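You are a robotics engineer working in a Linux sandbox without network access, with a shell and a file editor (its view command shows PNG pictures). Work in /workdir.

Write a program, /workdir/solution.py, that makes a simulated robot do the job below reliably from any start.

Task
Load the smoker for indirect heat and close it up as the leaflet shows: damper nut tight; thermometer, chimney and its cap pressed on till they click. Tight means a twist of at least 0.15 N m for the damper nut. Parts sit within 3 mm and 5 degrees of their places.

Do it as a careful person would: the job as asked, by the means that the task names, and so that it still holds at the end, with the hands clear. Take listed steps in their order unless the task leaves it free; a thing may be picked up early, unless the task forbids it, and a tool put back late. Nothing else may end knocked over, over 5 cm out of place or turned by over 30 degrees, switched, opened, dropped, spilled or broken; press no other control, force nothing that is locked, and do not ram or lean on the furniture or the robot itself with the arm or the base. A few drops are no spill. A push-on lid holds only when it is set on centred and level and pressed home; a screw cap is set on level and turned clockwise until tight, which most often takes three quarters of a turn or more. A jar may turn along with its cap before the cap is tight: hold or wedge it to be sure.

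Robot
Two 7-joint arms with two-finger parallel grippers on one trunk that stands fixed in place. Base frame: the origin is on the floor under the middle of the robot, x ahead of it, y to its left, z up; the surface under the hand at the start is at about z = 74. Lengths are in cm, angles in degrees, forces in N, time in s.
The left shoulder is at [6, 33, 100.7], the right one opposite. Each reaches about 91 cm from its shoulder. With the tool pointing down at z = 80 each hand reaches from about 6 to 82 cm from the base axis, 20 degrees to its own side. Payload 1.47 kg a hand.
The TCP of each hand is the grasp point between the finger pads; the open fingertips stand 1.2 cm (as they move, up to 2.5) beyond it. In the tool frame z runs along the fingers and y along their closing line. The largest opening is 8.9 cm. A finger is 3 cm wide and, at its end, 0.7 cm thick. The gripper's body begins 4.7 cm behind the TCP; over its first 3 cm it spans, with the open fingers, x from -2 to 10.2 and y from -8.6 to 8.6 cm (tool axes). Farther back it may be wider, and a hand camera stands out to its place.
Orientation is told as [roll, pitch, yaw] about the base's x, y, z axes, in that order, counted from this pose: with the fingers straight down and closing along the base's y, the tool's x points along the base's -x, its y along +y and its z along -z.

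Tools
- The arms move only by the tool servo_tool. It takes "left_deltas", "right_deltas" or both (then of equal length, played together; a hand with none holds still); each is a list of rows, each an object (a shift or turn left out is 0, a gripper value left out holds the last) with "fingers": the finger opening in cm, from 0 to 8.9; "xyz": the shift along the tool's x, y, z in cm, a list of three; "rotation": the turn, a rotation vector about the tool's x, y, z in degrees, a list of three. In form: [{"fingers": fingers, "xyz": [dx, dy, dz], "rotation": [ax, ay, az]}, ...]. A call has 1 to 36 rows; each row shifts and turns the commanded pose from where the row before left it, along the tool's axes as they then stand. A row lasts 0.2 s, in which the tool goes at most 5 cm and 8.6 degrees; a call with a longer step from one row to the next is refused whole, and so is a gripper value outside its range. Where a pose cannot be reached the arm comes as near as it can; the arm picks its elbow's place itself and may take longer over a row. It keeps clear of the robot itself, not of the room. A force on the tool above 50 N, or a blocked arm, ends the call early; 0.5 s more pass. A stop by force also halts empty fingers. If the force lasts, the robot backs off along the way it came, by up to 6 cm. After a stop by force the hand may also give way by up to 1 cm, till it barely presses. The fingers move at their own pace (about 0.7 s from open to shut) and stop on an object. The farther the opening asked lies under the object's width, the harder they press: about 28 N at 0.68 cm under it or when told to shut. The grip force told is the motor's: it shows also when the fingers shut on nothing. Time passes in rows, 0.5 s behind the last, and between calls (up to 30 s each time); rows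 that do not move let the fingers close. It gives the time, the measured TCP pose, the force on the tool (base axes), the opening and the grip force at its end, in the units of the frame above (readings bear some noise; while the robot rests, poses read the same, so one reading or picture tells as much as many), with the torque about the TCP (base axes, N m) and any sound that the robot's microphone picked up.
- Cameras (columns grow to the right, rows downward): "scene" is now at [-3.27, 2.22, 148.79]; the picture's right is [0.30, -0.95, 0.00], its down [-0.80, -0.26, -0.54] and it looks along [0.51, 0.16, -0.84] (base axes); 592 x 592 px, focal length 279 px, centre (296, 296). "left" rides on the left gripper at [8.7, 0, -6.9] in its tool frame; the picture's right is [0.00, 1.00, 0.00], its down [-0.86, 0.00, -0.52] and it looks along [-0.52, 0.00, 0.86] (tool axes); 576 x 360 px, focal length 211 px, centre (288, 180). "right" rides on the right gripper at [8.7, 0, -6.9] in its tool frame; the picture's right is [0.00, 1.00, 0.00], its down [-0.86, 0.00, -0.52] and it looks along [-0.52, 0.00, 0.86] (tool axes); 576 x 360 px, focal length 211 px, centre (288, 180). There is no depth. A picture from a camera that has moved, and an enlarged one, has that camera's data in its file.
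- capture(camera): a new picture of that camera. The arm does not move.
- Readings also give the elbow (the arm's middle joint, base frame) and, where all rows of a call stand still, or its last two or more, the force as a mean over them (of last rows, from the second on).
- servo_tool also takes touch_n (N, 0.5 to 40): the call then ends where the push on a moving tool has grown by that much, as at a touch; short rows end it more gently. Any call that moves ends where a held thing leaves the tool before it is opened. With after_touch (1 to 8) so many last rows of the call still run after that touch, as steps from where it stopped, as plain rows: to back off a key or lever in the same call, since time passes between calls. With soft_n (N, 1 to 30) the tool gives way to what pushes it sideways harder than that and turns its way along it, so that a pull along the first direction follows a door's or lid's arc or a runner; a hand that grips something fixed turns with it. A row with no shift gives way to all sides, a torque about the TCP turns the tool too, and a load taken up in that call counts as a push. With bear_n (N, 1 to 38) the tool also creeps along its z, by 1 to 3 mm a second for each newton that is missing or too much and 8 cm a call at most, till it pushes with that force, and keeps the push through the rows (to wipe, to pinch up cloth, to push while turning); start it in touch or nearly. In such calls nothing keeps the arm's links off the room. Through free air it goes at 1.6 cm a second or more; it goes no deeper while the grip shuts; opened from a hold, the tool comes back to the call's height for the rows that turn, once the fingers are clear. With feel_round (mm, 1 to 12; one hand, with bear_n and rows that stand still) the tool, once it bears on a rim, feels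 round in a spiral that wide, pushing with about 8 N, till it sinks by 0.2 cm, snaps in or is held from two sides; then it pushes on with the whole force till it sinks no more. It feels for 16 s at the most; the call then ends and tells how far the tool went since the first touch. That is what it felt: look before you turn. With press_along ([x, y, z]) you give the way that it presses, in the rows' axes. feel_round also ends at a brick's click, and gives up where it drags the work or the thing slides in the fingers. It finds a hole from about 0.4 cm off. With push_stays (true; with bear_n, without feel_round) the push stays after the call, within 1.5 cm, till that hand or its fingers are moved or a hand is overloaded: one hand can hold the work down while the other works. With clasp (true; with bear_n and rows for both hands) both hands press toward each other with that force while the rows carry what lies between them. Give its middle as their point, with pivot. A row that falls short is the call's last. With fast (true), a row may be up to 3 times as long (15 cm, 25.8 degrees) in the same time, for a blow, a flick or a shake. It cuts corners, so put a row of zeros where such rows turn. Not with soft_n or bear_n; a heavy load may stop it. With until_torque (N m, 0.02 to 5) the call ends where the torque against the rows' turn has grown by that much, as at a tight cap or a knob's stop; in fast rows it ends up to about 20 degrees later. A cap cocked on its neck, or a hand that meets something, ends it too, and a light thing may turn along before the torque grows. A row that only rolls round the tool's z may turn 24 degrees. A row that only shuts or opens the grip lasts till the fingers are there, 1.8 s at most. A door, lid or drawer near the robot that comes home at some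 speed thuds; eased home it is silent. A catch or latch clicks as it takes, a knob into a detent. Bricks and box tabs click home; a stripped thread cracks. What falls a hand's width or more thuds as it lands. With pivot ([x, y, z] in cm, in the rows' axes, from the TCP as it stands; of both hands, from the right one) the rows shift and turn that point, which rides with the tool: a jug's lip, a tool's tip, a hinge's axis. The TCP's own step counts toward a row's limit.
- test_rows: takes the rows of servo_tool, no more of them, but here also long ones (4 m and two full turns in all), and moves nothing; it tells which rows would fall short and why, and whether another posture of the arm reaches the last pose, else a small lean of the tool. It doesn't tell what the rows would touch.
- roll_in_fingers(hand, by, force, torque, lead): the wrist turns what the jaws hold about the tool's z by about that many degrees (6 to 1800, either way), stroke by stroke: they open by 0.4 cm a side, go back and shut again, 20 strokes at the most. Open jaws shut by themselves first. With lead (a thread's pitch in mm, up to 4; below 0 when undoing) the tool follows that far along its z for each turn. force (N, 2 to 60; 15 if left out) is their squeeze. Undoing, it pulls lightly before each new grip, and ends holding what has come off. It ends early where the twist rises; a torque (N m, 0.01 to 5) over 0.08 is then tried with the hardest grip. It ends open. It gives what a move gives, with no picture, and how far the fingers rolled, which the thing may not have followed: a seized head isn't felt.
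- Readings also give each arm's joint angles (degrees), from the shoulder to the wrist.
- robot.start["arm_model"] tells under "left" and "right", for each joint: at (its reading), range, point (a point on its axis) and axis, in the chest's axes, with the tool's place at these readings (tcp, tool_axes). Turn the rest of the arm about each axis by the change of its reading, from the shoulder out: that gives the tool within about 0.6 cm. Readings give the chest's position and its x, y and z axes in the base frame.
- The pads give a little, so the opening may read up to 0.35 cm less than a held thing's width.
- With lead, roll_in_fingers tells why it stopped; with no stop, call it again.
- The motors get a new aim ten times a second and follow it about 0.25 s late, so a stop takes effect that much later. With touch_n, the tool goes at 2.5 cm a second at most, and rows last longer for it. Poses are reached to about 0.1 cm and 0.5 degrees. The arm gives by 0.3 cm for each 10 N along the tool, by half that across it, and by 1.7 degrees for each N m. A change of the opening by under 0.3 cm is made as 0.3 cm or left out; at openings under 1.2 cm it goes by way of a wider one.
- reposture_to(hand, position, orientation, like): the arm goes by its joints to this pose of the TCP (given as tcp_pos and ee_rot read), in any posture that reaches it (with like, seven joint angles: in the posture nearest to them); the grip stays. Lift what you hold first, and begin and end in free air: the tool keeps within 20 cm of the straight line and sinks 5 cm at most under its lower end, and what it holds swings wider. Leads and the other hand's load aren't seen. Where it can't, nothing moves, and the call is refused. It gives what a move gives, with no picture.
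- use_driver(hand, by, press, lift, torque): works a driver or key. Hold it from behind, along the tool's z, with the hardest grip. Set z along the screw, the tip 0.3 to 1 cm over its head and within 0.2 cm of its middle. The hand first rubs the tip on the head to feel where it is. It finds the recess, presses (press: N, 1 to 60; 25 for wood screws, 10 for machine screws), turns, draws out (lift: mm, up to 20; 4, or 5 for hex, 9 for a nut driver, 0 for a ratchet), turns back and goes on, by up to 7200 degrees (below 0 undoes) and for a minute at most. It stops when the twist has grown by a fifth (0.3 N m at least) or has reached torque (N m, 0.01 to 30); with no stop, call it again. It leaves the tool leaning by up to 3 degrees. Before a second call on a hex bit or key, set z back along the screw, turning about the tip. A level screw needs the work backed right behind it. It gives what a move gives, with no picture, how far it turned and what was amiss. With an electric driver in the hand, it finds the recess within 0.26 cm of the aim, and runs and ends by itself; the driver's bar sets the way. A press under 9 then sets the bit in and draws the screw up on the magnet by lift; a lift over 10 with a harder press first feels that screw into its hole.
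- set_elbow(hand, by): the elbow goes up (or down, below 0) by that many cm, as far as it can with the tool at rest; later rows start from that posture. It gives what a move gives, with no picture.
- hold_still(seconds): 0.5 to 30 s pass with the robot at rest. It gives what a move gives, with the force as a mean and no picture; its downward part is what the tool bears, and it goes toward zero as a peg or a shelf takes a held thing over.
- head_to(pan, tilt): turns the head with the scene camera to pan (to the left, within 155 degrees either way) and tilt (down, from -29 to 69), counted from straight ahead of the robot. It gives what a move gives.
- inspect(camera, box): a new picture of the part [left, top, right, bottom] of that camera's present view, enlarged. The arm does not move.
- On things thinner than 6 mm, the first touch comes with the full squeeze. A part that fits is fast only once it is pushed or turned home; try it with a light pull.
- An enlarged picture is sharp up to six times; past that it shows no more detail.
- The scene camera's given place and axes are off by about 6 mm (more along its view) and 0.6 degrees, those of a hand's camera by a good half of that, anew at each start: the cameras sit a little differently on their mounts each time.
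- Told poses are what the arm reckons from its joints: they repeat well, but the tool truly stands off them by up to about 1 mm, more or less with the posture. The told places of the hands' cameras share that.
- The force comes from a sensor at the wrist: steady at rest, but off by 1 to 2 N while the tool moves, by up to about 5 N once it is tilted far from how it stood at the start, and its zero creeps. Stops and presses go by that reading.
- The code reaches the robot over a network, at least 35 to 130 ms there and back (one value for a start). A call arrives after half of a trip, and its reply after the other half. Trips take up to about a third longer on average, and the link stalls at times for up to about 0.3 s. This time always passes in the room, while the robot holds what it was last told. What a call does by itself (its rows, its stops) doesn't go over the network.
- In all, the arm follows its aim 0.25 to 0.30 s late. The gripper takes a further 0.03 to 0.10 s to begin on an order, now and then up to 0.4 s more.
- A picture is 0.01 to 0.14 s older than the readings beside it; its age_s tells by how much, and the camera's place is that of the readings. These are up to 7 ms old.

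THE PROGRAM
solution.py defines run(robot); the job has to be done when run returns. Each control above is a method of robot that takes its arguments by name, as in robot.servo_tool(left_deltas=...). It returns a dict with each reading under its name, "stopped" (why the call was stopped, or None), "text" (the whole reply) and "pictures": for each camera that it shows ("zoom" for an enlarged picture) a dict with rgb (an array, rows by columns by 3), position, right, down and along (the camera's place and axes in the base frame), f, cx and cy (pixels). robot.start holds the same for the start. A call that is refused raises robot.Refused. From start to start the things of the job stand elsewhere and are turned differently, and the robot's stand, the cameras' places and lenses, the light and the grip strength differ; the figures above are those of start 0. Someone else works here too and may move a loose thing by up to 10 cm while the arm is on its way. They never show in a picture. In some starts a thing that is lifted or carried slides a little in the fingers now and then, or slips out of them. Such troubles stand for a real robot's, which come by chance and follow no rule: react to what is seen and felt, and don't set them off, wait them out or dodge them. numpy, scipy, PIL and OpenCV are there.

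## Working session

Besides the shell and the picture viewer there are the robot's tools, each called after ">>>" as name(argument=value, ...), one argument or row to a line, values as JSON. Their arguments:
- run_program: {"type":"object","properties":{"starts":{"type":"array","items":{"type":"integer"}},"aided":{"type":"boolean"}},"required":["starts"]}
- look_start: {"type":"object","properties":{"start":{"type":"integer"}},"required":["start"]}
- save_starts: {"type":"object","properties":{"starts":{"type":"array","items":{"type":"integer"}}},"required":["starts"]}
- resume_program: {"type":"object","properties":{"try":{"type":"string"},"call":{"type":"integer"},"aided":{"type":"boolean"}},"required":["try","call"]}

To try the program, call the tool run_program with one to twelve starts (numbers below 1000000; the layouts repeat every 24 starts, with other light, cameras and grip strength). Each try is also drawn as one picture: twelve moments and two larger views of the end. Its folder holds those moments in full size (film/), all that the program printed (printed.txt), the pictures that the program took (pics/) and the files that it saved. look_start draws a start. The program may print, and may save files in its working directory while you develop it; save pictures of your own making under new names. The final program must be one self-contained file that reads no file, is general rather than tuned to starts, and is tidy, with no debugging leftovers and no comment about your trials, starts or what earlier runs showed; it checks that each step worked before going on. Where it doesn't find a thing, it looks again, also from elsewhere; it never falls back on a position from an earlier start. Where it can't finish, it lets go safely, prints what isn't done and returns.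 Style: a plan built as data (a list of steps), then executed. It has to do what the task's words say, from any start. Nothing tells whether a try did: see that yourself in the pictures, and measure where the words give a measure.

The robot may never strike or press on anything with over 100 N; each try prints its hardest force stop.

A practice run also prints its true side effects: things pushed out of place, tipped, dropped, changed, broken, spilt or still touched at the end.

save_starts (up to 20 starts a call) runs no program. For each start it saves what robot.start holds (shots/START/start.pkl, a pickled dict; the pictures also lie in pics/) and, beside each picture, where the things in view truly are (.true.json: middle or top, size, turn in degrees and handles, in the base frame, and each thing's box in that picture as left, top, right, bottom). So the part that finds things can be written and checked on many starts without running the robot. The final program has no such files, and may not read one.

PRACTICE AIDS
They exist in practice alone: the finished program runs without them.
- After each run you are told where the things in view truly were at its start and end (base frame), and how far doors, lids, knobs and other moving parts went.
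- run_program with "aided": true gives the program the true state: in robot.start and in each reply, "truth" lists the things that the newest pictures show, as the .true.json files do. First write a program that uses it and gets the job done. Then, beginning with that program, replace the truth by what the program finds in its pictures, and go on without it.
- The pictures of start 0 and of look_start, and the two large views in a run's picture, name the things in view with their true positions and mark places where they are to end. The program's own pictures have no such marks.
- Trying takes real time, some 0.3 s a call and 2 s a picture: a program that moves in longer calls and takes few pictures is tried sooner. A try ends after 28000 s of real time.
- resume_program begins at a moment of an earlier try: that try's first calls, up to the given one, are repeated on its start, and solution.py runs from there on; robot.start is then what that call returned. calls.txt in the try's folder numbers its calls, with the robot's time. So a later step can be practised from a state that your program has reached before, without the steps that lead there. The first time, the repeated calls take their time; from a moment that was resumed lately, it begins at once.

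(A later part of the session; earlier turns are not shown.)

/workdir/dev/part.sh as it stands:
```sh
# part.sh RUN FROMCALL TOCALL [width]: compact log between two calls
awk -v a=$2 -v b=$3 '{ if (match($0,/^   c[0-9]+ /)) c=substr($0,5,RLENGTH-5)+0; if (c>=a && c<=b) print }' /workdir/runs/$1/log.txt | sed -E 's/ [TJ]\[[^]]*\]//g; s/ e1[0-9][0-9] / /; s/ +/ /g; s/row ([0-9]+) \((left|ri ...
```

View /workdir/runs/037_start100/film.png

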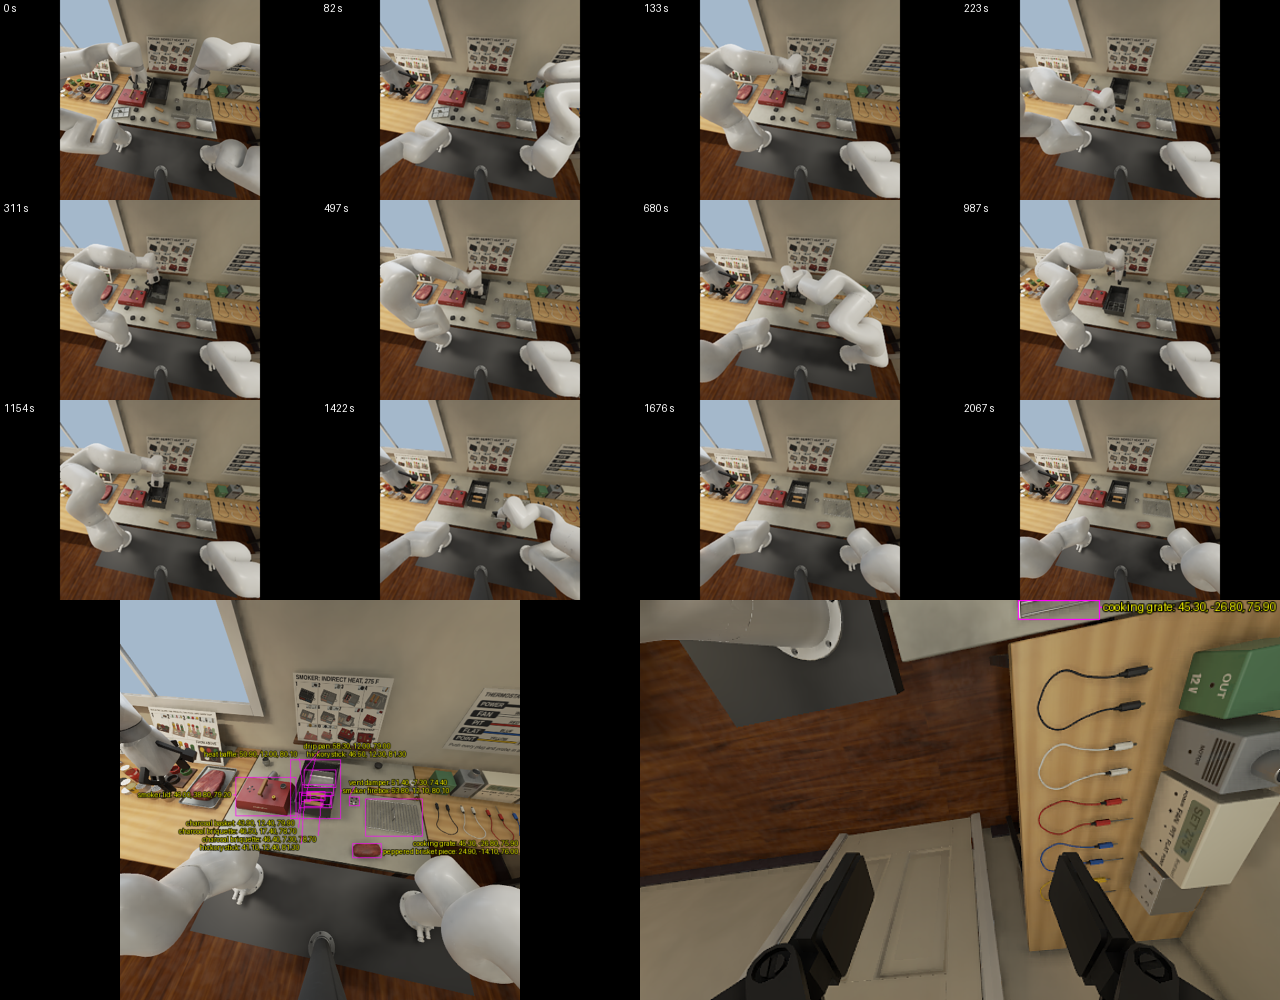

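```bash
cd /workdir; sh dev/part.sh 037_start115 569 680 230
```

```text
 c571 804s r 16 p[33.88,-14.22,89.21] r[-0.1,1.2,-20.0] F[0.4,-0.1,-0.4] w8.88 g0.0 
 c574 808s r 14 p[37.04,-10.22,88.36] r[-0.2,-10.8,-100.2] F[0.7,0.1,0.1] w8.88 g0.1 
 refit v157,158 heat baffle s0.82 n6 at[ 36.22 -15.05 77.17] yaw -0.6 tilt 0.0 d[ 0. -0. 0.]
 choose 0.5s heat baffle [ 36.22 -15.05 77.17] yaw -1 tilt 0 sup 0.82 right cost 0.42 open 2.1 drop 0.00 tilts 0/0/0 tip[0. 0. 4.4] to [57.36 1.36 76.9 ]
 c579 812s r 8 p[36.25,-15.09,87.87] r[-0.1,0.0,-90.3] F[0.5,0.1,0.1] w2.04 g0.1 
 refit v159 heat baffle s0.83 n6 at[ 36.22 -15.06 77.17] yaw -0.6 tilt 0.0 d[-0. -0. 0.]
 c581 814s r 8 {'touch_n': 4} p[36.3,-15.06,84.92] r[0.3,0.0,-90.8] F[0.4,0.1,0.0] w2.04 g0.0 
 c582 816s r 4 {'touch_n': 4} p[36.24,-15.09,83.41] r[-0.2,-0.1,-90.9] F[0.3,-0.3,-0.1] w2.04 g0.1 
 refit v160 heat baffle s0.80 n6 at[ 36.22 -15.05 77.17] yaw -0.6 tilt 0.0 d[-0. 0. 0.]
 c584 818s r 7 {'touch_n': 4} p[36.25,-15.01,80.87] r[-0.2,-0.1,-90.3] F[0.4,-0.1,-0.1] w2.04 g0.1 
 c585 819s r 2 p[36.25,-15.0,80.87] r[-0.1,0.0,-90.3] F[0.1,-0.4,0.0] w0.28 g25.4 
 c587 821s r 3 p[36.22,-14.95,81.95] r[-0.1,-0.1,-90.3] F[0.3,-0.3,-2.2] w0.28 g25.1 
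 c588 822s r 3 p[36.21,-14.99,84.92] r[0.0,0.1,-90.4] F[0.5,0.1,-2.3] w0.28 g25.3 
 load v162 heat baffle at[-0.05 0. 3.7 ] s0.72 
 c591 826s r 18 p[57.27,1.47,94.31] r[-0.1,0.1,-95.0] F[0.6,0.0,-2.0] w0.28 g25.4 
 load v163 heat baffle at[-0.05 0. 3.7 ] s0.73 
 c593 827s r 2 p[57.34,1.36,94.26] r[-0.1,0.1,-95.1] F[0.8,-0.2,-2.0] w0.28 g24.7 
 c594 828s r 2 p[57.35,1.45,94.3] r[-0.1,0.1,-95.0] F[0.8,0.0,-2.0] w0.28 g25.6 
 c595 831s r 8 {'touch_n': 3} p[57.42,1.4,91.41] r[-0.1,0.1,-95.0] F[0.6,-0.2,-1.9] w0.28 g25.6 
 load v164 heat baffle at[-0.05 0. 3.7 ] s0.65 
 c597 833s r 36 {'touch_n': 3} p[57.4,1.49,90.73] r[0.0,0.1,-95.2] F[0.8,-0.4,-1.8] w0.28 g24.8 row 7: TOUCH 
 c598 834s r 2 p[57.4,1.43,91.3] r[0.0,0.0,-95.2] F[0.4,-0.3,-2.1] w0.28 g25.4 
 load v165 heat baffle at[-0.05 0. 3.7 ] s0.88 
 c600 835s r 2 p[57.39,1.53,91.29] r[0.0,0.0,-95.2] F[0.6,-0.2,-2.0] w0.28 g25.1 
 c601 837s r 36 {'touch_n': 3} p[57.39,1.54,90.72] r[0.0,0.0,-95.2] F[0.6,0.1,-2.0] w0.28 g25.0 row 6: TOUCH 
 c602 838s r 2 p[57.4,1.55,91.35] r[0.0,0.0,-95.2] F[0.4,0.1,-2.0] w0.28 g25.4 
 load v166 heat baffle at[-0.05 0. 3.7 ] s0.88 
 c604 839s r 2 p[57.31,1.34,91.31] r[0.0,0.0,-95.2] F[0.2,0.1,-2.1] w0.28 g24.9 
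 c605 840s r 2 p[57.32,1.23,91.35] r[0.0,0.0,-95.2] F[0.7,0.0,-1.9] w0.28 g25.0 
 c606 842s r 36 {'touch_n': 3} p[57.33,1.23,90.74] r[0.0,-0.3,-95.2] F[0.4,0.0,-2.4] w0.28 g24.8 row 7: TOUCH 
 c607 843s r 2 p[57.32,1.21,91.29] r[0.0,-0.3,-95.2] F[0.3,-0.1,-2.2] w0.28 g25.5 
 load v167 heat baffle at[-0.05 0. 3.7 ] s0.85 
 c609 844s r 2 p[57.68,1.35,91.3] r[0.0,-0.3,-95.3] F[0.5,0.1,-2.3] w0.28 g25.5 
 c610 845s r 2 p[57.56,1.44,91.34] r[0.0,-0.3,-95.2] F[0.6,-0.1,-2.0] w0.28 g25.2 
 c611 846s r 2 p[57.56,1.44,91.24] r[0.0,-0.3,-95.2] F[0.6,-0.1,-2.1] w0.28 g25.7 
 c612 849s r 36 {'touch_n': 3} p[57.48,1.42,89.58] r[-0.3,0.0,-95.5] F[-0.3,-0.1,-2.2] w0.28 g25.3 row 13: TOUCH 
 c613 851s r 29 {'touch_n': 4} p[57.47,1.42,88.85] r[0.0,0.1,-95.5] F[-0.9,-0.4,-1.9] w0.28 g25.3 row 7: TOUCH 
 c614 853s r 25 {'touch_n': 4} p[57.5,1.42,88.5] r[-0.3,0.1,-95.5] F[-0.7,-0.4,-2.1] w0.28 g25.8 row 5: TOUCH 
 c615 854s r 23 {'touch_n': 4} p[57.46,1.42,88.48] r[0.1,0.2,-95.5] F[-0.9,-0.2,-2.0] w0.28 g25.6 row 2: TOUCH 
 c616 875s r 5 {'bear_n': 6,'feel_round': 4} p[57.1,0.65,83.84] r[0.7,0.7,-94.8] F[7.3,1.0,4.2] w0.31 g25.5 ['the right tool went since the first touch: [-0.35,-0.84,-0.03]']
 c617 876s r 3 {'touch_n': 3} p[57.12,0.65,83.85] r[0.7,0.7,-94.6] F[2.0,0.6,-2.1] w0.31 g25.4 row 3: TOUCH 
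 c618 877s r 2 p[57.12,0.65,83.85] r[0.7,0.7,-94.6] F[0.5,-0.1,-0.4] w1.4 g0.1 
 c619 879s r 4 p[57.08,0.63,85.86] r[0.8,0.7,-94.6] F[0.4,-0.3,-0.1] w1.4 g0.0 
 c620 880s r 4 p[57.09,0.65,91.87] r[0.7,0.7,-94.6] F[0.8,-0.4,-0.4] w1.4 g0.1 
 refit v168 heat baffle s0.84 n1 at[57.16 0.64 80.07] yaw -4.6 tilt 0.0 d[0. 0. 0.]
 c623 884s r 8 p[57.01,-0.09,92.27] r[0.1,16.0,-100.3] F[0.5,-0.1,-0.4] w8.88 g0.1 
 c626 887s r 15 p[52.58,2.34,91.23] r[0.3,-10.6,-19.9] F[0.5,0.0,-0.3] w8.88 g0.1 
 refit v168,169,170 heat baffle s0.84 n3 at[57.19 0.59 80.07] yaw -4.6 tilt 0.0 d[ 0.03 -0.05 -0. ]
 refit v168,169,170 heat baffle s0.84 n6 at[57.19 0.59 80.07] yaw -4.6 tilt 0.0 d[0. 0. 0.]
The heat baffle is 0.79 cm and 0.7 degrees off its place.
Trying to put the heat baffle in its place: the heat baffle is off its place.
== step 27 put the heat baffle in its place call 627 t 887.2 real 850
 c629 891s r 10 p[51.12,4.24,104.93] r[0.0,1.0,-19.8] F[0.2,-0.3,-0.1] w8.88 g0.1 
 c632 895s r 20 p[61.75,2.84,106.42] r[0.2,16.1,-140.0] F[0.3,0.1,-0.7] w8.88 g0.0 
 refit v171,172 firebox s0.56 n4 at[59.72 1.04 81.44] yaw -5.6 tilt 0.0 d[ 0.03 -0.11 0. ]
 c635 899s r 11 p[56.62,0.19,92.24] r[-0.2,16.3,-140.1] F[0.2,0.1,-0.9] w8.88 g0.0 
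 c638 903s r 17 p[53.39,3.76,91.32] r[0.0,-10.7,-39.9] F[0.3,-0.3,-0.5] w8.88 g0.1 
 refit v173,174 heat baffle s0.85 n6 at[57.19 0.59 80.07] yaw -4.6 tilt 0.0 d[-0.01 -0. 0. ]
 choose 0.4s heat baffle [57.19 0.59 80.07] yaw -5 tilt 0 sup 0.85 right cost 0.40 open 2.1 drop 0.00 tilts 0/0/0 tip[0. 0. 4.4] to [57.39 1.27 76.9 ]
 c643 908s r 14 p[57.27,0.53,90.77] r[-0.1,-0.2,-94.9] F[0.2,-0.3,-0.3] w2.07 g0.0 
 refit v175 heat baffle s0.89 n6 at[57.19 0.58 80.07] yaw -4.6 tilt 0.0 d[ 0. -0. 0.]
 c645 911s r 8 {'touch_n': 4} p[57.18,0.55,87.78] r[-0.1,-0.3,-94.4] F[0.5,0.1,-0.4] w2.07 g0.0 
 c646 912s r 4 {'touch_n': 4} p[57.17,0.65,86.33] r[-0.1,0.3,-94.4] F[0.1,0.0,0.1] w2.07 g0.1 
 refit v176 heat baffle s0.86 n6 at[57.19 0.58 80.07] yaw -4.6 tilt 0.0 d[-0. 0. 0.]
 c648 914s r 7 {'touch_n': 4} p[57.17,0.6,83.84] r[0.2,0.3,-94.8] F[0.1,0.0,-0.3] w2.07 g0.1 
 c649 916s r 2 p[57.16,0.58,83.81] r[0.2,0.3,-94.8] F[0.6,0.0,-0.4] w0.28 g25.4 
 c651 917s r 3 p[57.12,0.59,84.04] r[0.1,0.6,-94.6] F[5.6,4.7,-13.9] w0.31 g25.7 
 c652 919s r 3 p[57.17,0.6,87.87] r[0.2,0.3,-94.8] F[0.3,-0.4,-0.7] w0.0 g23.0 row 3: the held thing left the tool; the commanded pose is now the measured one 
 c653 920s r 2 p[57.16,0.59,87.86] r[0.2,0.3,-94.8] F[0.1,-0.2,-0.4] w1.4 g0.1 
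 c654 921s r 4 p[57.1,0.64,89.91] r[0.2,0.3,-94.8] F[0.3,-0.5,-0.4] w1.4 g0.0 
 c655 923s r 4 p[57.09,0.61,95.94] r[0.2,0.3,-94.8] F[0.2,-0.3,-0.3] w1.4 g0.0 
 c657 926s r 10 p[55.91,2.2,105.52] r[0.0,16.1,-100.2] F[0.4,-0.2,-0.5] w8.88 g0.0 
 c660 932s r 25 p[57.13,-12.18,103.56] r[-0.3,1.0,100.2] F[0.1,-0.3,-0.4] w8.88 g0.3 
 c663 934s r 7 p[63.25,-15.48,100.77] r[0.1,-10.9,119.9] F[0.3,0.0,-0.2] w8.88 g0.2 
 refit v178,179,180 firebox s0.58 n6 at[59.61 1.03 81.44] yaw -5.6 tilt 0.0 d[-0.11 -0.01 0. ]
 refit v180,178,179 cooking grate s0.83 n6 at[ 50.38 -28.09 75.92] yaw 88.0 tilt 0.0 d[ 0.01 -0.02 0. ]
 refit v179,180,178 brisket s0.63 n6 at[ 28.97 -14.92 76. ] yaw -6.2 tilt 0.0 d[-0. -0.04 -0. ]
 refit v180,178,179 lid s0.69 n6 at[51.07 33.82 79.15] yaw -89.9 tilt 0.0 d[-0. 0. -0.]
 refit v179,178,180 thermometer s0.57 n6 at[ 66.53 -18.12 75.18] yaw 92.3 tilt 49.0 d[ 0.01 -0. 0. ]
 search 1 least 0.55 0.7s: 
 search 1 least 0.43 0.6s: 
 search 1 least 0.33 0.6s: 
 hunt v[178, 179, 180] 19.2s: heat baffle [54.04 12.4 83.58] yaw -94 tilt 27 sup 0.39; heat baffle [57.43 -9.93 80.16] yaw -95 tilt 10 sup 0.30; heat baffle [ 60.24 -10.25 79.07] yaw -95 tilt 17 sup 0.29; heat baffle [68.79 2.15 8
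 c666 962s r 20 p[53.65,11.83,95.74] r[0.0,16.0,-120.0] F[0.2,-0.2,-0.4] w8.88 g0.0 
 c669 966s r 17 p[49.48,14.03,94.74] r[0.0,-10.9,-19.9] F[0.3,-0.3,-0.4] w8.88 g0.0 
 refit v181,182 heat baffle s0.37 n2 at[53.62 12.75 84.2 ] yaw -97.5 tilt 20.7 d[-0.43 0.35 0.62]
 c672 970s r 14 p[58.1,-10.13,92.36] r[0.0,16.2,-20.0] F[0.3,-0.2,-0.5] w8.88 g0.1 
 c675 976s r 25 p[59.83,-9.99,92.1] r[-0.1,1.1,179.9] F[0.7,-0.4,-0.5] w8.88 g0.1 
 refit v183,184 heat baffle GONE s0.19 n0 at[57.43 -9.93 80.16] yaw -94.8 tilt 9.8 d[0. 0. 0.]
 c678 978s r 5 p[62.73,-10.25,91.06] r[-0.1,1.1,180.0] F[0.1,0.0,-0.2] w8.88 g0.1 
```

```bash
cd /workdir; sh dev/part.sh 037_start100 997 1112 230; grep -n "BAFFLE" src/*.py
```

```text
 c999 1422s r 18 p[26.73,-10.87,88.49] r[0.1,-10.6,0.1] F[1.0,-1.2,0.2] w8.88 g0.2 
 c1002 1425s r 12 p[29.18,-6.62,88.39] r[-0.2,-11.0,-60.1] F[1.0,-1.3,0.2] w8.88 g0.0 
 refit v297,298 heat baffle s0.84 n6 at[ 31.63 -10.86 77.17] yaw 0.3 tilt 0.0 d[0.01 0. 0. ]
 choose 0.4s heat baffle [ 31.63 -10.86 77.17] yaw 0 tilt 0 sup 0.84 right cost 0.44 open 2.1 drop 0.00 tilts 0/0/0 tip[0. 0. 4.4] to [51.41 12.13 76.9 ]
 c1007 1430s r 11 p[31.62,-10.92,87.84] r[0.1,0.2,-89.7] F[0.8,-1.1,0.3] w2.05 g0.1 
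 refit v299 heat baffle s0.84 n6 at[ 31.67 -10.8 77.17] yaw 0.4 tilt 0.0 d[0.04 0.06 0. ]
 c1009 1431s r 2 p[31.69,-10.76,87.86] r[0.1,0.2,-89.7] F[0.8,-1.3,0.2] w2.05 g0.0 
 c1010 1434s r 8 {'touch_n': 4} p[31.63,-10.77,84.87] r[0.1,0.1,-89.7] F[1.0,-1.5,0.3] w2.05 g0.0 
 c1011 1435s r 4 {'touch_n': 4} p[31.72,-10.74,83.39] r[0.1,0.1,-89.7] F[1.0,-1.2,0.4] w2.05 g0.0 
 refit v300 heat baffle s0.80 n6 at[ 31.67 -10.8 77.17] yaw 0.4 tilt 0.0 d[-0. -0. 0.]
 c1013 1438s r 7 {'touch_n': 4} p[31.59,-10.84,80.97] r[-0.1,0.1,-89.2] F[0.9,-1.1,0.2] w2.05 g0.0 
 c1014 1439s r 2 p[31.57,-10.86,80.93] r[-0.1,0.1,-89.2] F[1.0,-1.6,0.1] w0.28 g25.4 
 c1016 1440s r 3 p[31.61,-10.88,81.9] r[0.0,0.1,-89.2] F[1.0,-1.0,-2.1] w0.28 g25.9 
 c1017 1442s r 3 p[31.65,-10.81,84.96] r[0.0,0.1,-89.2] F[0.7,-1.4,-1.9] w0.28 g25.1 
 load v302 heat baffle at[0.05 0. 3.76] s0.82 
 c1020 1446s r 19 p[51.45,12.09,93.95] r[-0.3,-0.2,-91.5] F[0.9,-1.3,-1.7] w0.28 g25.5 
 load v303 heat baffle at[0.05 0. 3.76] s0.73 
 c1022 1449s r 7 {'touch_n': 3} p[51.47,12.04,91.48] r[0.1,-0.1,-91.5] F[1.1,-1.5,-1.7] w0.28 g25.0 
 load v304 heat baffle at[0.05 0. 3.76] s0.81 
 c1024 1450s r 2 p[51.35,12.12,91.46] r[0.2,-0.1,-91.5] F[1.0,-1.2,-1.5] w0.28 g25.5 
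 c1025 1451s r 2 p[51.48,12.02,91.46] r[0.1,-0.1,-91.5] F[0.8,-1.2,-1.8] w0.28 g24.9 
 c1026 1452s r 2 p[51.34,12.11,91.52] r[0.2,-0.1,-91.5] F[0.9,-1.2,-1.6] w0.28 g25.6 
 c1027 1454s r 36 {'touch_n': 3} p[51.39,12.16,90.71] r[0.1,-0.1,-91.5] F[1.0,-1.4,-1.7] w0.28 g25.2 row 7: TOUCH 
 c1028 1455s r 2 p[51.37,12.12,91.29] r[0.2,-0.1,-91.5] F[0.9,-1.4,-1.9] w0.28 g25.2 
 load v305 heat baffle at[0.05 0. 3.76] s0.84 
 c1030 1457s r 2 p[51.48,12.25,91.31] r[0.1,-0.1,-91.5] F[1.0,-1.5,-1.9] w0.28 g25.1 
 c1031 1459s r 36 {'touch_n': 3} p[51.4,12.27,90.64] r[0.3,0.3,-91.5] F[0.9,-1.4,-1.3] w0.28 g25.7 row 7: TOUCH 
 c1032 1460s r 2 p[51.45,12.24,91.27] r[0.4,-0.2,-91.0] F[1.0,-1.2,-1.9] w0.28 g25.3 
 load v306 heat baffle at[0.05 0. 3.76] s0.85 
 c1034 1461s r 2 p[51.37,11.97,91.28] r[0.4,-0.2,-91.0] F[0.9,-1.2,-1.7] w0.28 g25.6 
 c1035 1465s r 36 {'touch_n': 3} p[51.46,11.97,89.13] r[0.4,-0.4,-91.3] F[2.0,-1.4,-1.9] w0.28 g25.2 row 15: TOUCH 
 c1036 1467s r 26 {'touch_n': 4} p[51.48,11.88,88.45] r[0.2,0.0,-91.3] F[2.2,-1.4,-2.1] w0.28 g25.3 row 6: TOUCH 
 c1037 1470s r 22 {'touch_n': 4} p[51.51,11.89,86.86] r[0.0,-0.2,-91.3] F[2.7,-1.6,-2.2] w0.28 g25.2 row 11: TOUCH 
 c1038 1471s r 12 {'touch_n': 4} p[51.5,11.9,86.63] r[0.1,-0.1,-91.3] F[3.8,-1.3,-2.3] w0.28 g25.0 row 4: TOUCH 
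 c1039 1492s r 5 {'bear_n': 6,'feel_round': 4} p[51.23,11.49,83.74] r[-0.3,0.1,-89.2] F[-0.2,2.1,3.2] w0.32 g25.5 ['the right tool went since the first touch: [-0.32,-0.48,-0.05]']
 c1040 1493s r 2 {'touch_n': 3} p[51.23,11.44,83.74] r[-0.3,0.1,-88.9] F[1.1,-1.6,-0.7] w0.32 g25.6 row 2: TOUCH 
 c1041 1494s r 2 p[51.23,11.44,83.75] r[-0.3,0.1,-89.4] F[0.9,-1.2,0.2] w1.4 g0.2 
 c1042 1496s r 4 p[51.22,11.51,85.79] r[-0.2,0.1,-89.3] F[0.9,-1.2,0.2] w1.4 g0.0 
 c1043 1497s r 4 p[51.22,11.45,91.76] r[-0.3,0.1,-89.3] F[0.7,-1.4,0.2] w1.4 g0.1 
 refit v307 heat baffle s0.94 n1 at[51.13 11.46 80.07] yaw 1.3 tilt 0.0 d[-0.08 -0.03 0. ]
 c1046 1501s r 8 p[51.27,10.75,92.27] r[0.1,16.3,-79.8] F[0.9,-1.3,0.4] w8.88 g0.1 
 c1049 1505s r 15 p[46.25,11.55,91.28] r[-0.1,-10.8,0.1] F[1.2,-1.3,0.4] w8.88 g0.1 
 refit v307,308,309 heat baffle s0.88 n3 at[51.15 11.48 80.07] yaw 1.3 tilt 0.0 d[0.02 0.02 0. ]
 refit v307,308,309 heat baffle s0.90 n6 at[51.15 11.48 80.07] yaw 1.3 tilt 0.0 d[0. 0. 0.]
The heat baffle is 0.71 cm and 2.6 degrees off its place.
Trying to put the heat baffle in its place: the heat baffle is off its place.
== step 27 put the heat baffle in its place call 1050 t 1504.8 real 1501
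 c1052 1508s r 10 p[44.71,12.01,104.89] r[-0.2,1.4,-0.1] F[1.0,-1.2,0.3] w8.88 g0.0 
 c1055 1515s r 30 p[25.91,-51.97,109.7] r[0.2,0.5,-99.9] F[1.2,-1.3,0.5] w8.88 g0.0 
 c1057 1522s l 26 p[55.11,9.7,106.44] r[0.0,16.1,119.9] F[-0.6,-1.1,-1.8] w8.88 g0.1 
 refit v310,311 firebox s0.57 n6 at[53.74 12.09 81.44] yaw -1.3 tilt 0.0 d[-0.01 0.01 0. ]
 c1060 1526s l 10 p[52.35,9.39,91.99] r[-0.1,1.2,120.0] F[-0.9,-1.1,-2.1] w8.88 g0.1 
 c1063 1530s l 14 p[47.39,8.3,91.33] r[-0.2,-10.8,40.1] F[-0.5,-1.2,-2.1] w8.88 g0.0 
 refit v312,313 heat baffle s0.73 n6 at[51.16 11.49 80.07] yaw 1.4 tilt 0.0 d[0.01 0.01 0. ]
 choose 0.4s heat baffle [51.16 11.49 80.07] yaw 1 tilt 0 sup 0.73 left cost 0.41 open 2.1 drop 0.00 tilts 0/0/0 tip[0. 0. 4.4] to [51.4 12.15 76.9 ]
 c1068 1539s l 36 p[51.24,11.46,90.77] r[-0.3,-0.1,-88.6] F[-0.7,-1.4,-2.0] w2.05 g0.1 
 c1069 1540s l 1 p[51.23,11.46,90.77] r[-0.3,-0.1,-88.7] F[-0.6,-1.4,-2.1] w2.05 g0.1 
 refit v314 heat baffle s0.87 n6 at[51.16 11.49 80.07] yaw 1.4 tilt 0.0 d[-0. 0. 0.]
 c1071 1543s l 8 {'touch_n': 4} p[51.26,11.49,87.78] r[0.0,0.1,-88.7] F[-0.3,-1.5,-2.2] w2.05 g0.2 
 c1072 1544s l 4 {'touch_n': 4} p[51.14,11.48,86.3] r[0.0,0.1,-88.7] F[-0.1,-1.4,-2.3] w2.05 g0.0 
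 refit v315 heat baffle s0.86 n6 at[51.16 11.49 80.07] yaw 1.4 tilt 0.0 d[-0. 0. 0.]
 c1074 1547s l 7 {'touch_n': 4} p[51.13,11.49,83.79] r[0.0,0.1,-88.2] F[-0.6,-1.4,-2.2] w2.05 g0.1 
 c1075 1548s l 2 p[51.13,11.49,83.79] r[0.0,0.1,-88.2] F[-0.6,-1.6,-2.2] w0.28 g24.9 
 c1077 1549s l 3 p[51.12,11.63,84.59] r[0.0,0.4,-88.2] F[1.0,0.4,-8.3] w0.32 g25.3 
 c1078 1551s l 3 p[51.03,11.5,86.88] r[0.1,-0.2,-88.1] F[6.3,-4.1,-22.1] w0.32 g25.3 
 load v317 heat baffle at[-0.02 0. 3.72] s0.49 
 c1081 1552s l 8 p[51.1,11.52,95.67] r[0.1,-0.3,-88.4] F[-0.3,-1.3,-2.3] w0.0 g22.8 row 4: the held thing left the tool; the commanded pose is now the measured one 
 c1082 1554s l 2 p[51.1,11.55,95.68] r[0.0,-0.2,-88.4] F[-0.5,-1.3,-2.0] w1.4 g0.0 
 c1083 1555s l 4 p[51.11,11.56,97.71] r[0.0,-0.2,-88.4] F[-0.4,-1.5,-2.3] w1.4 g0.1 
 c1084 1557s l 4 p[51.05,11.53,103.7] r[0.1,-0.2,-88.4] F[-0.5,-1.3,-2.2] w1.4 g0.1 
 c1086 1560s l 10 p[55.54,19.97,103.62] r[0.1,1.1,-120.2] F[-0.5,-1.3,-2.3] w8.88 g0.0 
 c1089 1565s l 17 p[52.99,8.14,105.48] r[0.1,16.2,140.0] F[-0.6,-1.3,-2.3] w8.88 g0.1 
 c1092 1568s l 9 p[52.01,-0.27,103.6] r[0.1,1.2,99.9] F[-0.5,-1.4,-2.2] w8.88 g0.1 
 refit v319,318,320 firebox s0.67 n6 at[53.74 12.11 81.44] yaw -1.4 tilt 0.0 d[-0. 0.02 0. ]
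 refit v318,319,320 cooking grate s0.78 n6 at[ 45.16 -26.87 75.92] yaw 90.1 tilt 0.0 d[-0. -0. 0.]
 refit v320,318,319 lid s0.82 n6 at[45.85 38.82 79.15] yaw -89.9 tilt 0.0 d[0. 0. 0.]
 refit v319,320,318 vent damper s0.71 n6 at[51.3 -7.41 74.4 ] yaw 39.9 tilt 0.0 d[-0.02 0.02 0. ]
 search 1 least 0.55 0.7s: 
 search 1 least 0.43 0.7s: 
 search 1 least 0.33 0.7s: 
 hunt v[318, 319, 320] 16.9s: heat baffle [46.33 23.51 81.71] yaw -90 tilt 15 sup 0.44; heat baffle [55.51 23.31 87.93] yaw 88 tilt 11 sup 0.34; heat baffle [67.16 12.68 89.44] yaw -4 tilt 43 sup 0.34; heat baffle [55.7 23.44 88.6
 c1095 1592s l 15 p[46.1,24.22,93.97] r[-0.2,15.8,100.1] F[-0.5,-1.3,-2.0] w8.88 g0.1 
 c1098 1596s l 15 p[51.21,23.55,92.96] r[0.3,-10.8,-179.7] F[-0.6,-1.3,-2.2] w8.88 g0.0 
 refit v321,322 heat baffle s0.43 n2 at[45.93 22.84 82.2 ] yaw -90.7 tilt 15.0 d[-0.4 -0.67 0.49]
 c1101 1599s l 8 p[58.01,23.24,99.85] r[-0.2,1.2,179.8] F[-1.0,-1.1,-2.4] w8.88 g0.0 
 c1104 1603s l 14 p[56.38,18.46,99.18] r[0.2,-10.8,99.9] F[-0.7,-1.3,-2.3] w8.88 g0.0 
 refit v323,324 heat baffle s0.33 n2 at[54.87 23.07 88.35] yaw 89.0 tilt 14.4 d[-0.64 -0.24 0.41]
 c1107 1606s l 8 p[66.8,13.39,101.68] r[-0.2,16.3,120.2] F[-0.4,-1.1,-2.3] w8.88 g0.1 
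 c1110 1610s l 15 p[63.4,9.53,100.72] r[-0.1,-10.8,40.1] F[-0.5,-1.1,-2.4] w8.88 g0.1 
 refit v325,326 heat baffle s0.33 n2 at[66.95 12.13 88.88] yaw -2.4 tilt 43.1 d[-0.21 -0.55 -0.57]
Trying to put the heat baffle in its place: the heat baffle left the fingers.
== step 27 put the heat baffle in its place call 1111 t 1609.5 real 1601
src/20_models.py:160:BAFFLE = Kind("heat baffle", SHAPES["baffle"], (-0.1, 0, 0.04), fold=2,
src/60_scene.py:7:SEARCH_ORDER = [[FIREBOX, LID], [BASKET, PAN, GRATE, BOARD, MEAT, STICK], [BAFFLE],
src/80_job.py:419:    *map(Fetch, (STICK, PAN, BAFFLE, CUP, GRATE, MEAT, LID, *FITTINGS)),
src/80_job.py:425:    Put(BAFFLE, FIREBOX, (0, 0, 2.9), DEEP),
```

```bash
cd /workdir; grep -n "^class Fit\|^class Landing\|^    def " src/70_handling.py; awk '/^class Fit/{f=1} f' src/70_handling.py; grep -n -A14 '"baffle"\|"firebox"' src/20_models.py | head -90
```

```text
20:    def __init__(self, scene):
27:    def mishaps(self, transfer):
33:    def options(self, parts, goals, max_tilt):
38:    def choose(self, parts, goals, max_tilt):
57:    def access(self, part, goal=None, max_tilt=MAX_TILT):
79:    def free_spots(self, part, relief):
96:    def stage(self, part, suits=bool):
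118:    def extricate(self, part):
135:    def make_room(self, box, cost):
169:    def berth(self, box, pose=None):
178:    def holding(self, transfer):
200:    def pick(self, transfer):
224:    def back_off(self, arm, part, reason):
229:    def check_load(self, arm, view):
245:    def let_go(self, arm):
252:    def lay_down(self, arm):
259:    def put_back(self, transfer):
265:    def set_aside(self, transfer, insist=False):
280:    def reach(self, part, grips, costs, opening, price=lambda arm, poses: 0):
297:    def grip_in_place(self, part, hold, price=lambda arm, poses: 0):
310:    def touching(self, part, opening, price=lambda arm, poses: 0):
321:    def onward(self, part, motion, opening):
332:    def drag(self, part, goal):
343:    def shove(self, part, hold, motion):
355:    def slide_firebox(self, box, goal):
366:class Fit(NamedTuple):
375:class Landing:
378:    def __init__(self, handler, transfer, base, fit, insist=False):
383:    def tool(self, height=0.0, aside=(0, 0)):
391:    def height(self):
395:    def allow_for_slide(self):
408:    def bring(self):
418:    def sight(self):
429:    def lower(self, height, aside=(0, 0), step=0.16):
436:    def land(self):
454:    def sink(self, force):
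460:    def feel_in(self):
class Fit(NamedTuple):
    """How a part goes into its place."""
    entry: float = 0              # the height over its place from which it has to fit in
    pin: bool = False             # whether it goes onto a pin or into a hole
    max_tilt: float = 35          # of the tool
    detour: tuple = (0, 0)        # how far aside it comes down to its entry
    slack: float = 0.3            # the height over its place under which nothing else can stop it


class Landing:
    """A carried part's way to its place."""

    def __init__(self, handler, transfer, base, fit, insist=False):
        self.handler, self.transfer, self.base, self.fit, self.insist = handler, transfer, base, fit, insist
        self.scene, self.arm, self.part, self.drop = handler.scene, transfer.arm, transfer.part, transfer.drop
        self.seat, self.planned = inverse(base.pose) @ transfer.goal, inverse(transfer.carry)

    def tool(self, height=0.0, aside=(0, 0)):
        """The tool's pose when the part is at a height over its place, and aside from it along the base's axes."""
        goal = self.base.pose @ frame(*aside) @ self.seat
        if self.part.kind.fold == 0:
            goal = nearest_turn(self.part.kind, goal, goal @ self.transfer.carry @ self.arm.load_pose)
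        return raised(goal @ inverse(self.arm.load_pose), height)

    @property
    def height(self):
        """How high the part is over its place."""
        return self.arm.pose[2, 3] - self.tool()[2, 3]

    def allow_for_slide(self):
        """Makes sure that the hand still has room at the place after the part has slid in it."""
        distance, angle = gap(self.planned, self.arm.load_pose)
        if distance > 0.25 or angle > 3:
            site = Site([self.arm], self.scene.things, self.part, self.tool()[:3, 3])
            costs, drops = site.place_costs(self.tool()[None], self.transfer.hold.width, self.fit.max_tilt + 20)
            if np.isfinite(costs.min()):
                self.drop, self.planned = drops[0], self.arm.load_pose
            elif self.insist:
                self.arm.take(self.part, inverse(self.transfer.carry))
            else:
                raise Setback(f"the {self.part.kind.name} has slid too far in the fingers")

    def bring(self):
        """Carries the part to just over its place."""
        scene, arm, detour = self.scene, self.arm, self.fit.detour
        self.allow_for_slide()
        lowest = self.tool(self.drop, detour)
        above = scene.hover_over(arm, lowest, max(scene.relief().lift(lowest[None], arm.load_points, 1)[0] + 1.5, 5))
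        scene.go(arm, above)
        self.sight()
        arm.align(self.tool(self.height, detour))

    def sight(self):
        """Looks at the part in hand and at what it goes onto, in one view."""
        scene, part = self.scene, self.part
        near = np.vstack([apply(part.pose, part.kind.shape.hull), part.middle + block(-6, 6, -6, 6, -5, -5)])
        view = self.arm.look(near if part.kind.small else None)
        self.handler.check_load(self.arm, view)
        self.allow_for_slide()
        shown = [thing for thing in self.base.stack if thing is not scene.bench and scene.shows([view], thing)]
        if shown and max(support_of(thing, visible_edges(thing, [view], scene.things)) for thing in shown) < 0.12:
            raise Setback(f"the {self.base.kind.name} is not where it was")

    def lower(self, height, aside=(0, 0), step=0.16):
        """Lowers the part to a height over its place, or till it touches. Tells whether it got there."""
        self.arm.align(self.tool(self.height, aside))
        if self.height > height:
            self.arm.feel_to(self.tool(height, aside), 3, step)
        return self.height < (height + 0.3 if height > 0 else self.fit.slack)

    def land(self):
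        """Brings the part down till it rests. Where it catches on an edge, the way in is felt for."""
        arm, entry = self.arm, self.fit.entry
        self.bring()
        last_look = max(entry + 0.7, self.drop)
        if self.height > last_look + 1 and self.lower(last_look, self.fit.detour, 0.4):
            self.sight()
        for nudge in [(0, 0)] * 3 if self.fit.pin else NUDGES:
            if self.lower(self.drop or -0.3, nudge):
                return
            if self.height > max(entry, self.drop) + 0.9:
                break
            if (self.fit.pin or self.height < entry - 1) and self.feel_in():
                return
            arm.move(raised(arm.pose, max(entry + 0.7 - self.height, 0) if self.fit.pin else 0.6), step=0.6)
            self.sight()
        raise Setback(f"the {self.part.kind.name} does not go down")

    def sink(self, force):
        """Pushes the part on down with some more force. Tells whether it gave way."""
        height = self.height
        self.arm.feel_to(raised(self.arm.pose, min((self.drop or -0.3) - height, -0.1)), force, 0.16)
        return self.height < height - 0.3

    def feel_in(self):
        """Feels round for the way in, unless the part only rubs. Tells whether it got down."""
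        down = self.drop + self.fit.slack
        for _ in range(0 if self.fit.pin else 4):
            if not self.sink(4) or self.height < down:
                break
        if self.height > down:
            self.arm.bear_down(6, feel_round=4)
            if self.height < self.fit.entry - 0.3:
                self.sink(3)
        return self.height < down
116:    "baffle": Shape([block(-0.14, 0.14, -8, 8, 0, 6.34), block(-1.3, 1.3, -5, 5, 0, 0.3)]),
117-    "pan": Shape([np.vstack([oblong(5.36, 7.68, 4.17, 1.25), oblong(4.87, 7.25, 0, 1)])]),
118-    "grate": grate_shape(),
119-    "cup": Shape([cylinder(1.96, 0, 4.5), cylinder(2.35, 2.24, 2.66)], [circle(1.8, 4.5)]),
120-    "damper": Shape([cylinder(2.64, 0, 0.8, sides=12)], vent_holes(0, 0.8) + [circle(0.37, 0.8, sides=12)]),
121-    "nut": Shape([cylinder(0.75, 0, 0.55), cylinder(1.3, 0.55, 1.6)], [circle(0.3, 1.6, sides=12)]),
122-    "thermometer": Shape([cylinder(0.22, 0, 2.05, sides=12), cylinder(1.95, 2.05, 2.9), cylinder(2.15, 2.9, 3.1)],
123-                         [circle(1.89, 3.1)]),
124-    "pipe": Shape([cylinder(1.95, 0, PIPE_LENGTH)], [circle(1.65, 0), circle(1.65, PIPE_LENGTH)]),
125-    "cap": cap_shape(),
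126-}
127-HALF_TURN = (frame(), frame(yaw=180))
128-LEANS, ANY_PITCH, ANY_SIDE = steps(-30, 30, 10), steps(-165, 180, 15), (0, 0.9, -0.9)
129-OVERTURNING = (157.5, -157.5)     # the pitches with which a part that lies on its head can be laid on its side
130-
--
143:FIREBOX = Kind("firebox", firebox_shape(), (-1.2, 0, 0.05), mistakes=HALF_TURN,
144-               details=Shape([cylinder(2.4, 6, 6.6, 16.33)], [circle(2.1, 6.6, 16.33)]))
145-BASKET = Kind("charcoal basket", basket_shape(), (0.2, 0, 0.06), fold=2,
146-              holds=[Hold(((0, 0, 5),), 0.27, 1, (1.5, 1, 0.6), LEANS, spins=(90,))])
147-BRIQUETTE = Kind("briquette", SHAPES["briquette"], (-1.0, 0, 0.06), fold=4, flips=(frame(), upside_down(2.8)),
148-                 may_drop=3.4, may_tip=14,
149-                 holds=[Hold(((0, 0, 1.4),), 4.28, 0.55, (0.9, 0.8, 0.5), pitches, rolls, squares=False, price=price)
150-                        for pitches, rolls, price in ((LEANS, (0,), 0), (LEANS, steps(-24, 24, 6), 4),
151-                                                      ((45, -45, 60, -60, 75, -75), (0,), 8))])
152-STICK = Kind("hickory stick", Shape([block(-1.18, 1.18, -4.48, 4.48, 0, 2.36)]), (-0.05, 0.21, -0.29), fold=2, may_drop=1.6,
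153-             flips=[frame(z=1.18) @ turn(y=90 * k) @ frame(z=-1.18) for k in range(4)],
154-             holds=[Hold(tuple((0, y, 1.2) for y in (0, 1.8, -1.8, 3.6, -3.6)), 2.4, 1, depths, LEANS, rolls, (90,))
155-                    for depths, rolls in (((0.7, 0.1, -0.5), (0, 10, -10)), ((0.7, 0.15, -0.2), (20, -20)),
156-                                          ((-0.05,), (25, -25)))])
157-PAN = Kind("drip pan", SHAPES["pan"], (0.4, 0, 0.08), fold=2,
--
160:BAFFLE = Kind("heat baffle", SHAPES["baffle"], (-0.1, 0, 0.04), fold=2,
161-              holds=[Hold(tuple((0, y, 5.4) for y in steps(-4, 4, 2)), 0.27, 1, (1.5, 1, 0.5), LEANS, steps(-12, 12, 6), (90,))])
162-GRATE = Kind("cooking grate", SHAPES["grate"], (-0.1, 0, 0.02), fold=2,
163-             mistakes=[frame(1.42 * k) for k in range(-2, 3)], details=Shape(SHAPES["grate"].solids[-3:]),
164-             holds=[Hold(((0, 0, 3.57),), 0.5, 1, (1.4, 1), LEANS, spins=(90,))])
165-MEAT = Kind("brisket", SHAPES["meat"], (-0.63, 0.55, -0.03), fold=2, may_drop=0.3,
166-            holds=[Hold(tuple((0, y, 2) for y in steps(-1, 1, 1)), 5.72, 0.3, (1.4, 1, 0.6), LEANS, steps(-18, 18, 6), (90,),
167-                        squares=False)])
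168-LID = Kind("lid", lid_shape(), (-0.75, 0.62, 0.03), mistakes=HALF_TURN,
169-           holds=[Hold(((0, 0, 9.6),), 1.8, 2, (1.5, 1), LEANS, spins=(90, 270))])
170-CUP = Kind("grease cup", SHAPES["cup"], (-0.6, 0, 0.03), fold=0, may_drop=1.7,
171-           rests=(frame(), lying(SHAPES["cup"], 80), lying(SHAPES["cup"], 102)),
172-           holds=[Hold(((0, 0, 3.9),), 3.92, 0.55, (1, 0.7, 0.4, 0), steps(-172.5, 180, 7.5), sides=ANY_SIDE)])
173-DAMPER = Kind("vent damper", SHAPES["damper"], (-0.2, 0, 0.04), fold=4, flips=(frame(), upside_down(0.8)),
174-              holds=[Hold(((0, 0, 0.4),), 5.1, 0.6, (0.25, 0.05, -0.15), steps(-40, 40, 10), spins=(15, 45, 75), sides=ANY_SIDE)])
```

```bash
cd /workdir; sed -n 200,420p src/70_handling.py
```

```text
    def pick(self, transfer):
        scene, arm, part, hold = self.scene, transfer.arm, transfer.part, transfer.hold
        scene.go(arm, scene.hover_over(arm, part.pose @ transfer.grip, 7, transfer.opening), transfer.opening)
        for height in (HEAD_ROOM, 0):
            if not scene.refit(part, [arm.look_at(part)], reach=0.6):
                self.back_off(arm, part, "is not where it was")
            scene.relocate(part, nearest_turn(part.kind, part.pose, transfer.origin))
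            target = raised(part.pose @ transfer.grip, height)
            arm.align(raised(target, arm.pose[2, 3] - target[2, 3]), 0.12)
            if arm.blocked_from(target):
                self.back_off(arm, part, "is hemmed in")
        arm.align(target, 0.12)
        arm.set_fingers(hold.width - hold.squeeze)
        if not arm.grips() or abs(arm.opening - hold.width) > 0.4:
            arm.set_fingers(transfer.opening)
            self.back_off(arm, part, "was not gripped as it should be")
        slack = (inverse(arm.pose) @ part.pose - inverse(transfer.grip))[:3, 3]
        arm.take(part, frame(slack[0], 0, slack[2]) @ inverse(transfer.carry))
        if np.allclose(transfer.grip, transfer.carry):
            part.trace = trace_of(part, arm.look_at(part), scene.things)
        arm.move(raised(arm.pose, 1), step=0.5)
        arm.move(scene.hover_over(arm, raised(arm.pose, -1), 4), step=1.5)
        self.check_load(arm, arm.look_at(part))

    def back_off(self, arm, part, reason):
        arm.move(self.scene.hover_over(arm, arm.pose, 4), step=2)
        self.scene.look_for(part)
        raise Setback(f"the {part.kind.name} {reason}")

    def check_load(self, arm, view):
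        """Finds out whether the part has slid in the fingers, and how far."""
        part, others = arm.load, self.scene.besides(arm.load)
        outline = apply(part.pose, part.kind.shape.outline(apply(inverse(part.pose), view.eye))[0])
        if part.kind.small and hidden_by(others, outline, view.eye).any():
            return
        before = support_of(part, visible_edges(part, [view], others))
        for trace, spread, reach in ((part.trace, IN_HAND, 0.9), (None, SLID, 1.8)):
            trial = Thing(part.kind, part.pose, trace=trace)
            fit([trial], [view], others, spread, reach, view.tool[:3, :3])
            if trial.support > max(before + CLEARLY, SURE):
                arm.take(part, inverse(view.tool) @ nearest_turn(part.kind, trial.pose, part.pose))
            if max(trial.support, before) > SURE:
                break
        part.trace = trace_of(part, view, others)

    def let_go(self, arm):
        if arm.load:
            arm.release()
        arm.set_fingers(release_opening(arm.opening))
        arm.move(raised(arm.pose, 2), step=0.7)
        arm.move(self.scene.hover_over(arm, raised(arm.pose, -2), 8), step=2)

    def lay_down(self, arm):
        """Lowers what is still in the fingers onto whatever lies below, and lets go."""
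        if arm.grips():
            with suppress(Lost):
                arm.feel_to(raised(arm.pose, TABLE - apply(arm.pose, arm.load_points)[:, 2].min()), 3)
        self.let_go(arm)

    def put_back(self, transfer):
        """Takes the part in hand back to where it lay, with the tool as it was when it gripped."""
        arm, under = transfer.arm, (transfer.goal - transfer.part.pose)[2, 3]
        arm.move(self.scene.hover_over(arm, arm.pose, max(under + 8, 3)), step=1.5)
        self.set_aside(transfer._replace(goal=transfer.ends[0] @ inverse(transfer.carry), drop=0), insist=True)

    def set_aside(self, transfer, insist=False):
        """Sets the part in hand down at the transfer's goal, as a loose thing."""
        arm, part = transfer.arm, transfer.part
        landing = Landing(self, transfer, self.scene.bench, Fit(), insist)
        landing.bring()
        if not landing.lower(landing.drop or -0.5) and landing.height > landing.drop + 1.5 and not insist:
            raise Setback(f"something is in the way of the {part.kind.name}")
        self.let_go(arm)
        rest = transfer.origin if insist else transfer.goal
        part.pose = nearest_turn(part.kind, rest, part.pose) if part.kind.fold else rest
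        if not self.scene.refit(part, [arm.look_at(part)]):
            self.scene.look_for(part)

    # Working on a part where it is.

    def reach(self, part, grips, costs, opening, price=lambda arm, poses: 0):
        """Brings an arm to just over the handiest of some tool poses in a part's frame."""
        scene = self.scene
        poses = all_round(part.kind, part.pose, grips)
        totals = Site(scene.arms, scene.things, part, part.middle).touch_costs(poses, opening)
        totals += [np.repeat(costs, len(part.kind.symmetries)) + price(arm, poses) + 0.3 * arm.effort(poses).clip(0, 4)
                   for arm in scene.arms]
        for which, index in zip(*np.unravel_index(np.argsort(totals, axis=None)[:12], totals.shape)):
            arm, pose = scene.arms[which], poses[index]
            with suppress(Setback):
                if np.isfinite(totals[which, index]):
                    scene.go(arm, scene.hover_over(arm, pose, 6, opening + 0.1), opening, then=[pose])
                    arm.move(raised(pose, 1.8), step=2)
                    arm.align(raised(pose, 1.8))
                    return arm, pose
        raise OutOfReach(f"no hand can get at the {part.kind.name}")

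    def grip_in_place(self, part, hold, price=lambda arm, poses: 0):
        grips, _, costs = grips_of(hold)
        arm, pose = self.reach(part, grips, costs, hold.width + 1.2, price)
        if arm.blocked_from(pose):
            self.let_go(arm)
            raise Setback(f"the fingers do not get round the {part.kind.name}")
        arm.set_fingers(hold.width - hold.squeeze)
        if not arm.grips():
            self.let_go(arm)
            raise Setback(f"the fingers missed the {part.kind.name}")
        return arm

    @contextmanager
    def touching(self, part, opening, price=lambda arm, poses: 0):
        """Sets the fingertips of an arm on top of a part."""
        arm, pose = self.reach(part, *touches_of(part.kind, opening), opening, price)
        try:
            if not arm.feel_to(raised(pose, -1), 2.5, 0.2):
                raise Setback(f"the fingertips missed the {part.kind.name}")
            yield arm
        finally:
            arm.rise(1.2)
            arm.move(self.scene.hover_over(arm, arm.pose, 5), step=2)

    def onward(self, part, motion, opening):
        """A price for the tool's poses on a part, by how hard they get when the part makes a motion."""
        def price(arm, poses):
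            total, shift = 0, apply(motion, part.middle) - part.middle
            for share in (0.5, 1) if length(shift) > 1 else ():
                with self.scene.supposing(part, frame(*share * shift) @ part.pose):
                    site = Site([arm], self.scene.things, part, poses[0, :3, 3])
                total += site.touch_costs(frame(*share * shift) @ poses, opening)[0]
            return total
        return price

    def drag(self, part, goal):
        """Slides a part a little way with the fingertips on its top. Returns the arm that did it."""
        motion = slide(part.pose, goal, part.kind.shape.middle)
        beyond = frame(*0.07 * unit(apply(motion, part.middle) - part.middle))
        for opening in (2.5, 0) if abs(yaw_of(motion)) > 3 else (0,):
            with suppress(OutOfReach), self.touching(part, opening, self.onward(part, motion, 0)) as arm:
                arm.rub_to(beyond @ motion @ arm.pose, 3)
                self.scene.relocate(part, goal)
                return arm
        raise OutOfReach(f"no fingertip can get at the {part.kind.name}")

    def shove(self, part, hold, motion):
        """Grips a part where it stands and slides it, with all that is in it."""
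        arm = self.grip_in_place(part, hold, self.onward(part, motion, hold.width + 1.2))
        try:
            self.scene.relocate(part, arm.haul(motion) @ part.pose)
        finally:
            for thing in self.scene.things:
                if part in thing.stack:
                    thing.views = ()
            self.let_go(arm)
        self.scene.examine(part)

    def slide_firebox(self, box, goal):
        """Slides the open firebox by its rim: by the side that leads if it can, as it tends to jam when it is pushed."""
        rims = [Hold(((*point, 12.28),), 0.85, 1, (1.5,), LEANS[:3], spins=(spin, spin + 180))
                for point, spin in (((13.62, 0), 90), ((-13.62, 0), 90), ((0, 9.12), 0), ((0, -9.12), 0))]
        rims.sort(key=lambda rim: unit(np.array(rim.points[0][:2])) @ (inverse(box.pose) @ goal)[:2, 3])
        try:
            self.shove(box, rims[-1], goal @ inverse(box.pose))
        except OutOfReach:
            self.shove(box, rims[0], goal @ inverse(box.pose))


class Fit(NamedTuple):
    """How a part goes into its place."""
    entry: float = 0              # the height over its place from which it has to fit in
    pin: bool = False             # whether it goes onto a pin or into a hole
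    max_tilt: float = 35          # of the tool
    detour: tuple = (0, 0)        # how far aside it comes down to its entry
    slack: float = 0.3            # the height over its place under which nothing else can stop it


class Landing:
    """A carried part's way to its place."""

    def __init__(self, handler, transfer, base, fit, insist=False):
        self.handler, self.transfer, self.base, self.fit, self.insist = handler, transfer, base, fit, insist
        self.scene, self.arm, self.part, self.drop = handler.scene, transfer.arm, transfer.part, transfer.drop
        self.seat, self.planned = inverse(base.pose) @ transfer.goal, inverse(transfer.carry)

    def tool(self, height=0.0, aside=(0, 0)):
        """The tool's pose when the part is at a height over its place, and aside from it along the base's axes."""
        goal = self.base.pose @ frame(*aside) @ self.seat
        if self.part.kind.fold == 0:
            goal = nearest_turn(self.part.kind, goal, goal @ self.transfer.carry @ self.arm.load_pose)
        return raised(goal @ inverse(self.arm.load_pose), height)

    @property
    def height(self):
        """How high the part is over its place."""
        return self.arm.pose[2, 3] - self.tool()[2, 3]

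    def allow_for_slide(self):
        """Makes sure that the hand still has room at the place after the part has slid in it."""
        distance, angle = gap(self.planned, self.arm.load_pose)
        if distance > 0.25 or angle > 3:
            site = Site([self.arm], self.scene.things, self.part, self.tool()[:3, 3])
            costs, drops = site.place_costs(self.tool()[None], self.transfer.hold.width, self.fit.max_tilt + 20)
            if np.isfinite(costs.min()):
                self.drop, self.planned = drops[0], self.arm.load_pose
            elif self.insist:
                self.arm.take(self.part, inverse(self.transfer.carry))
            else:
                raise Setback(f"the {self.part.kind.name} has slid too far in the fingers")

    def bring(self):
        """Carries the part to just over its place."""
        scene, arm, detour = self.scene, self.arm, self.fit.detour
        self.allow_for_slide()
        lowest = self.tool(self.drop, detour)
        above = scene.hover_over(arm, lowest, max(scene.relief().lift(lowest[None], arm.load_points, 1)[0] + 1.5, 5))
        scene.go(arm, above)
        self.sight()
        arm.align(self.tool(self.height, detour))

    def sight(self):
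        """Looks at the part in hand and at what it goes onto, in one view."""
        scene, part = self.scene, self.part
```

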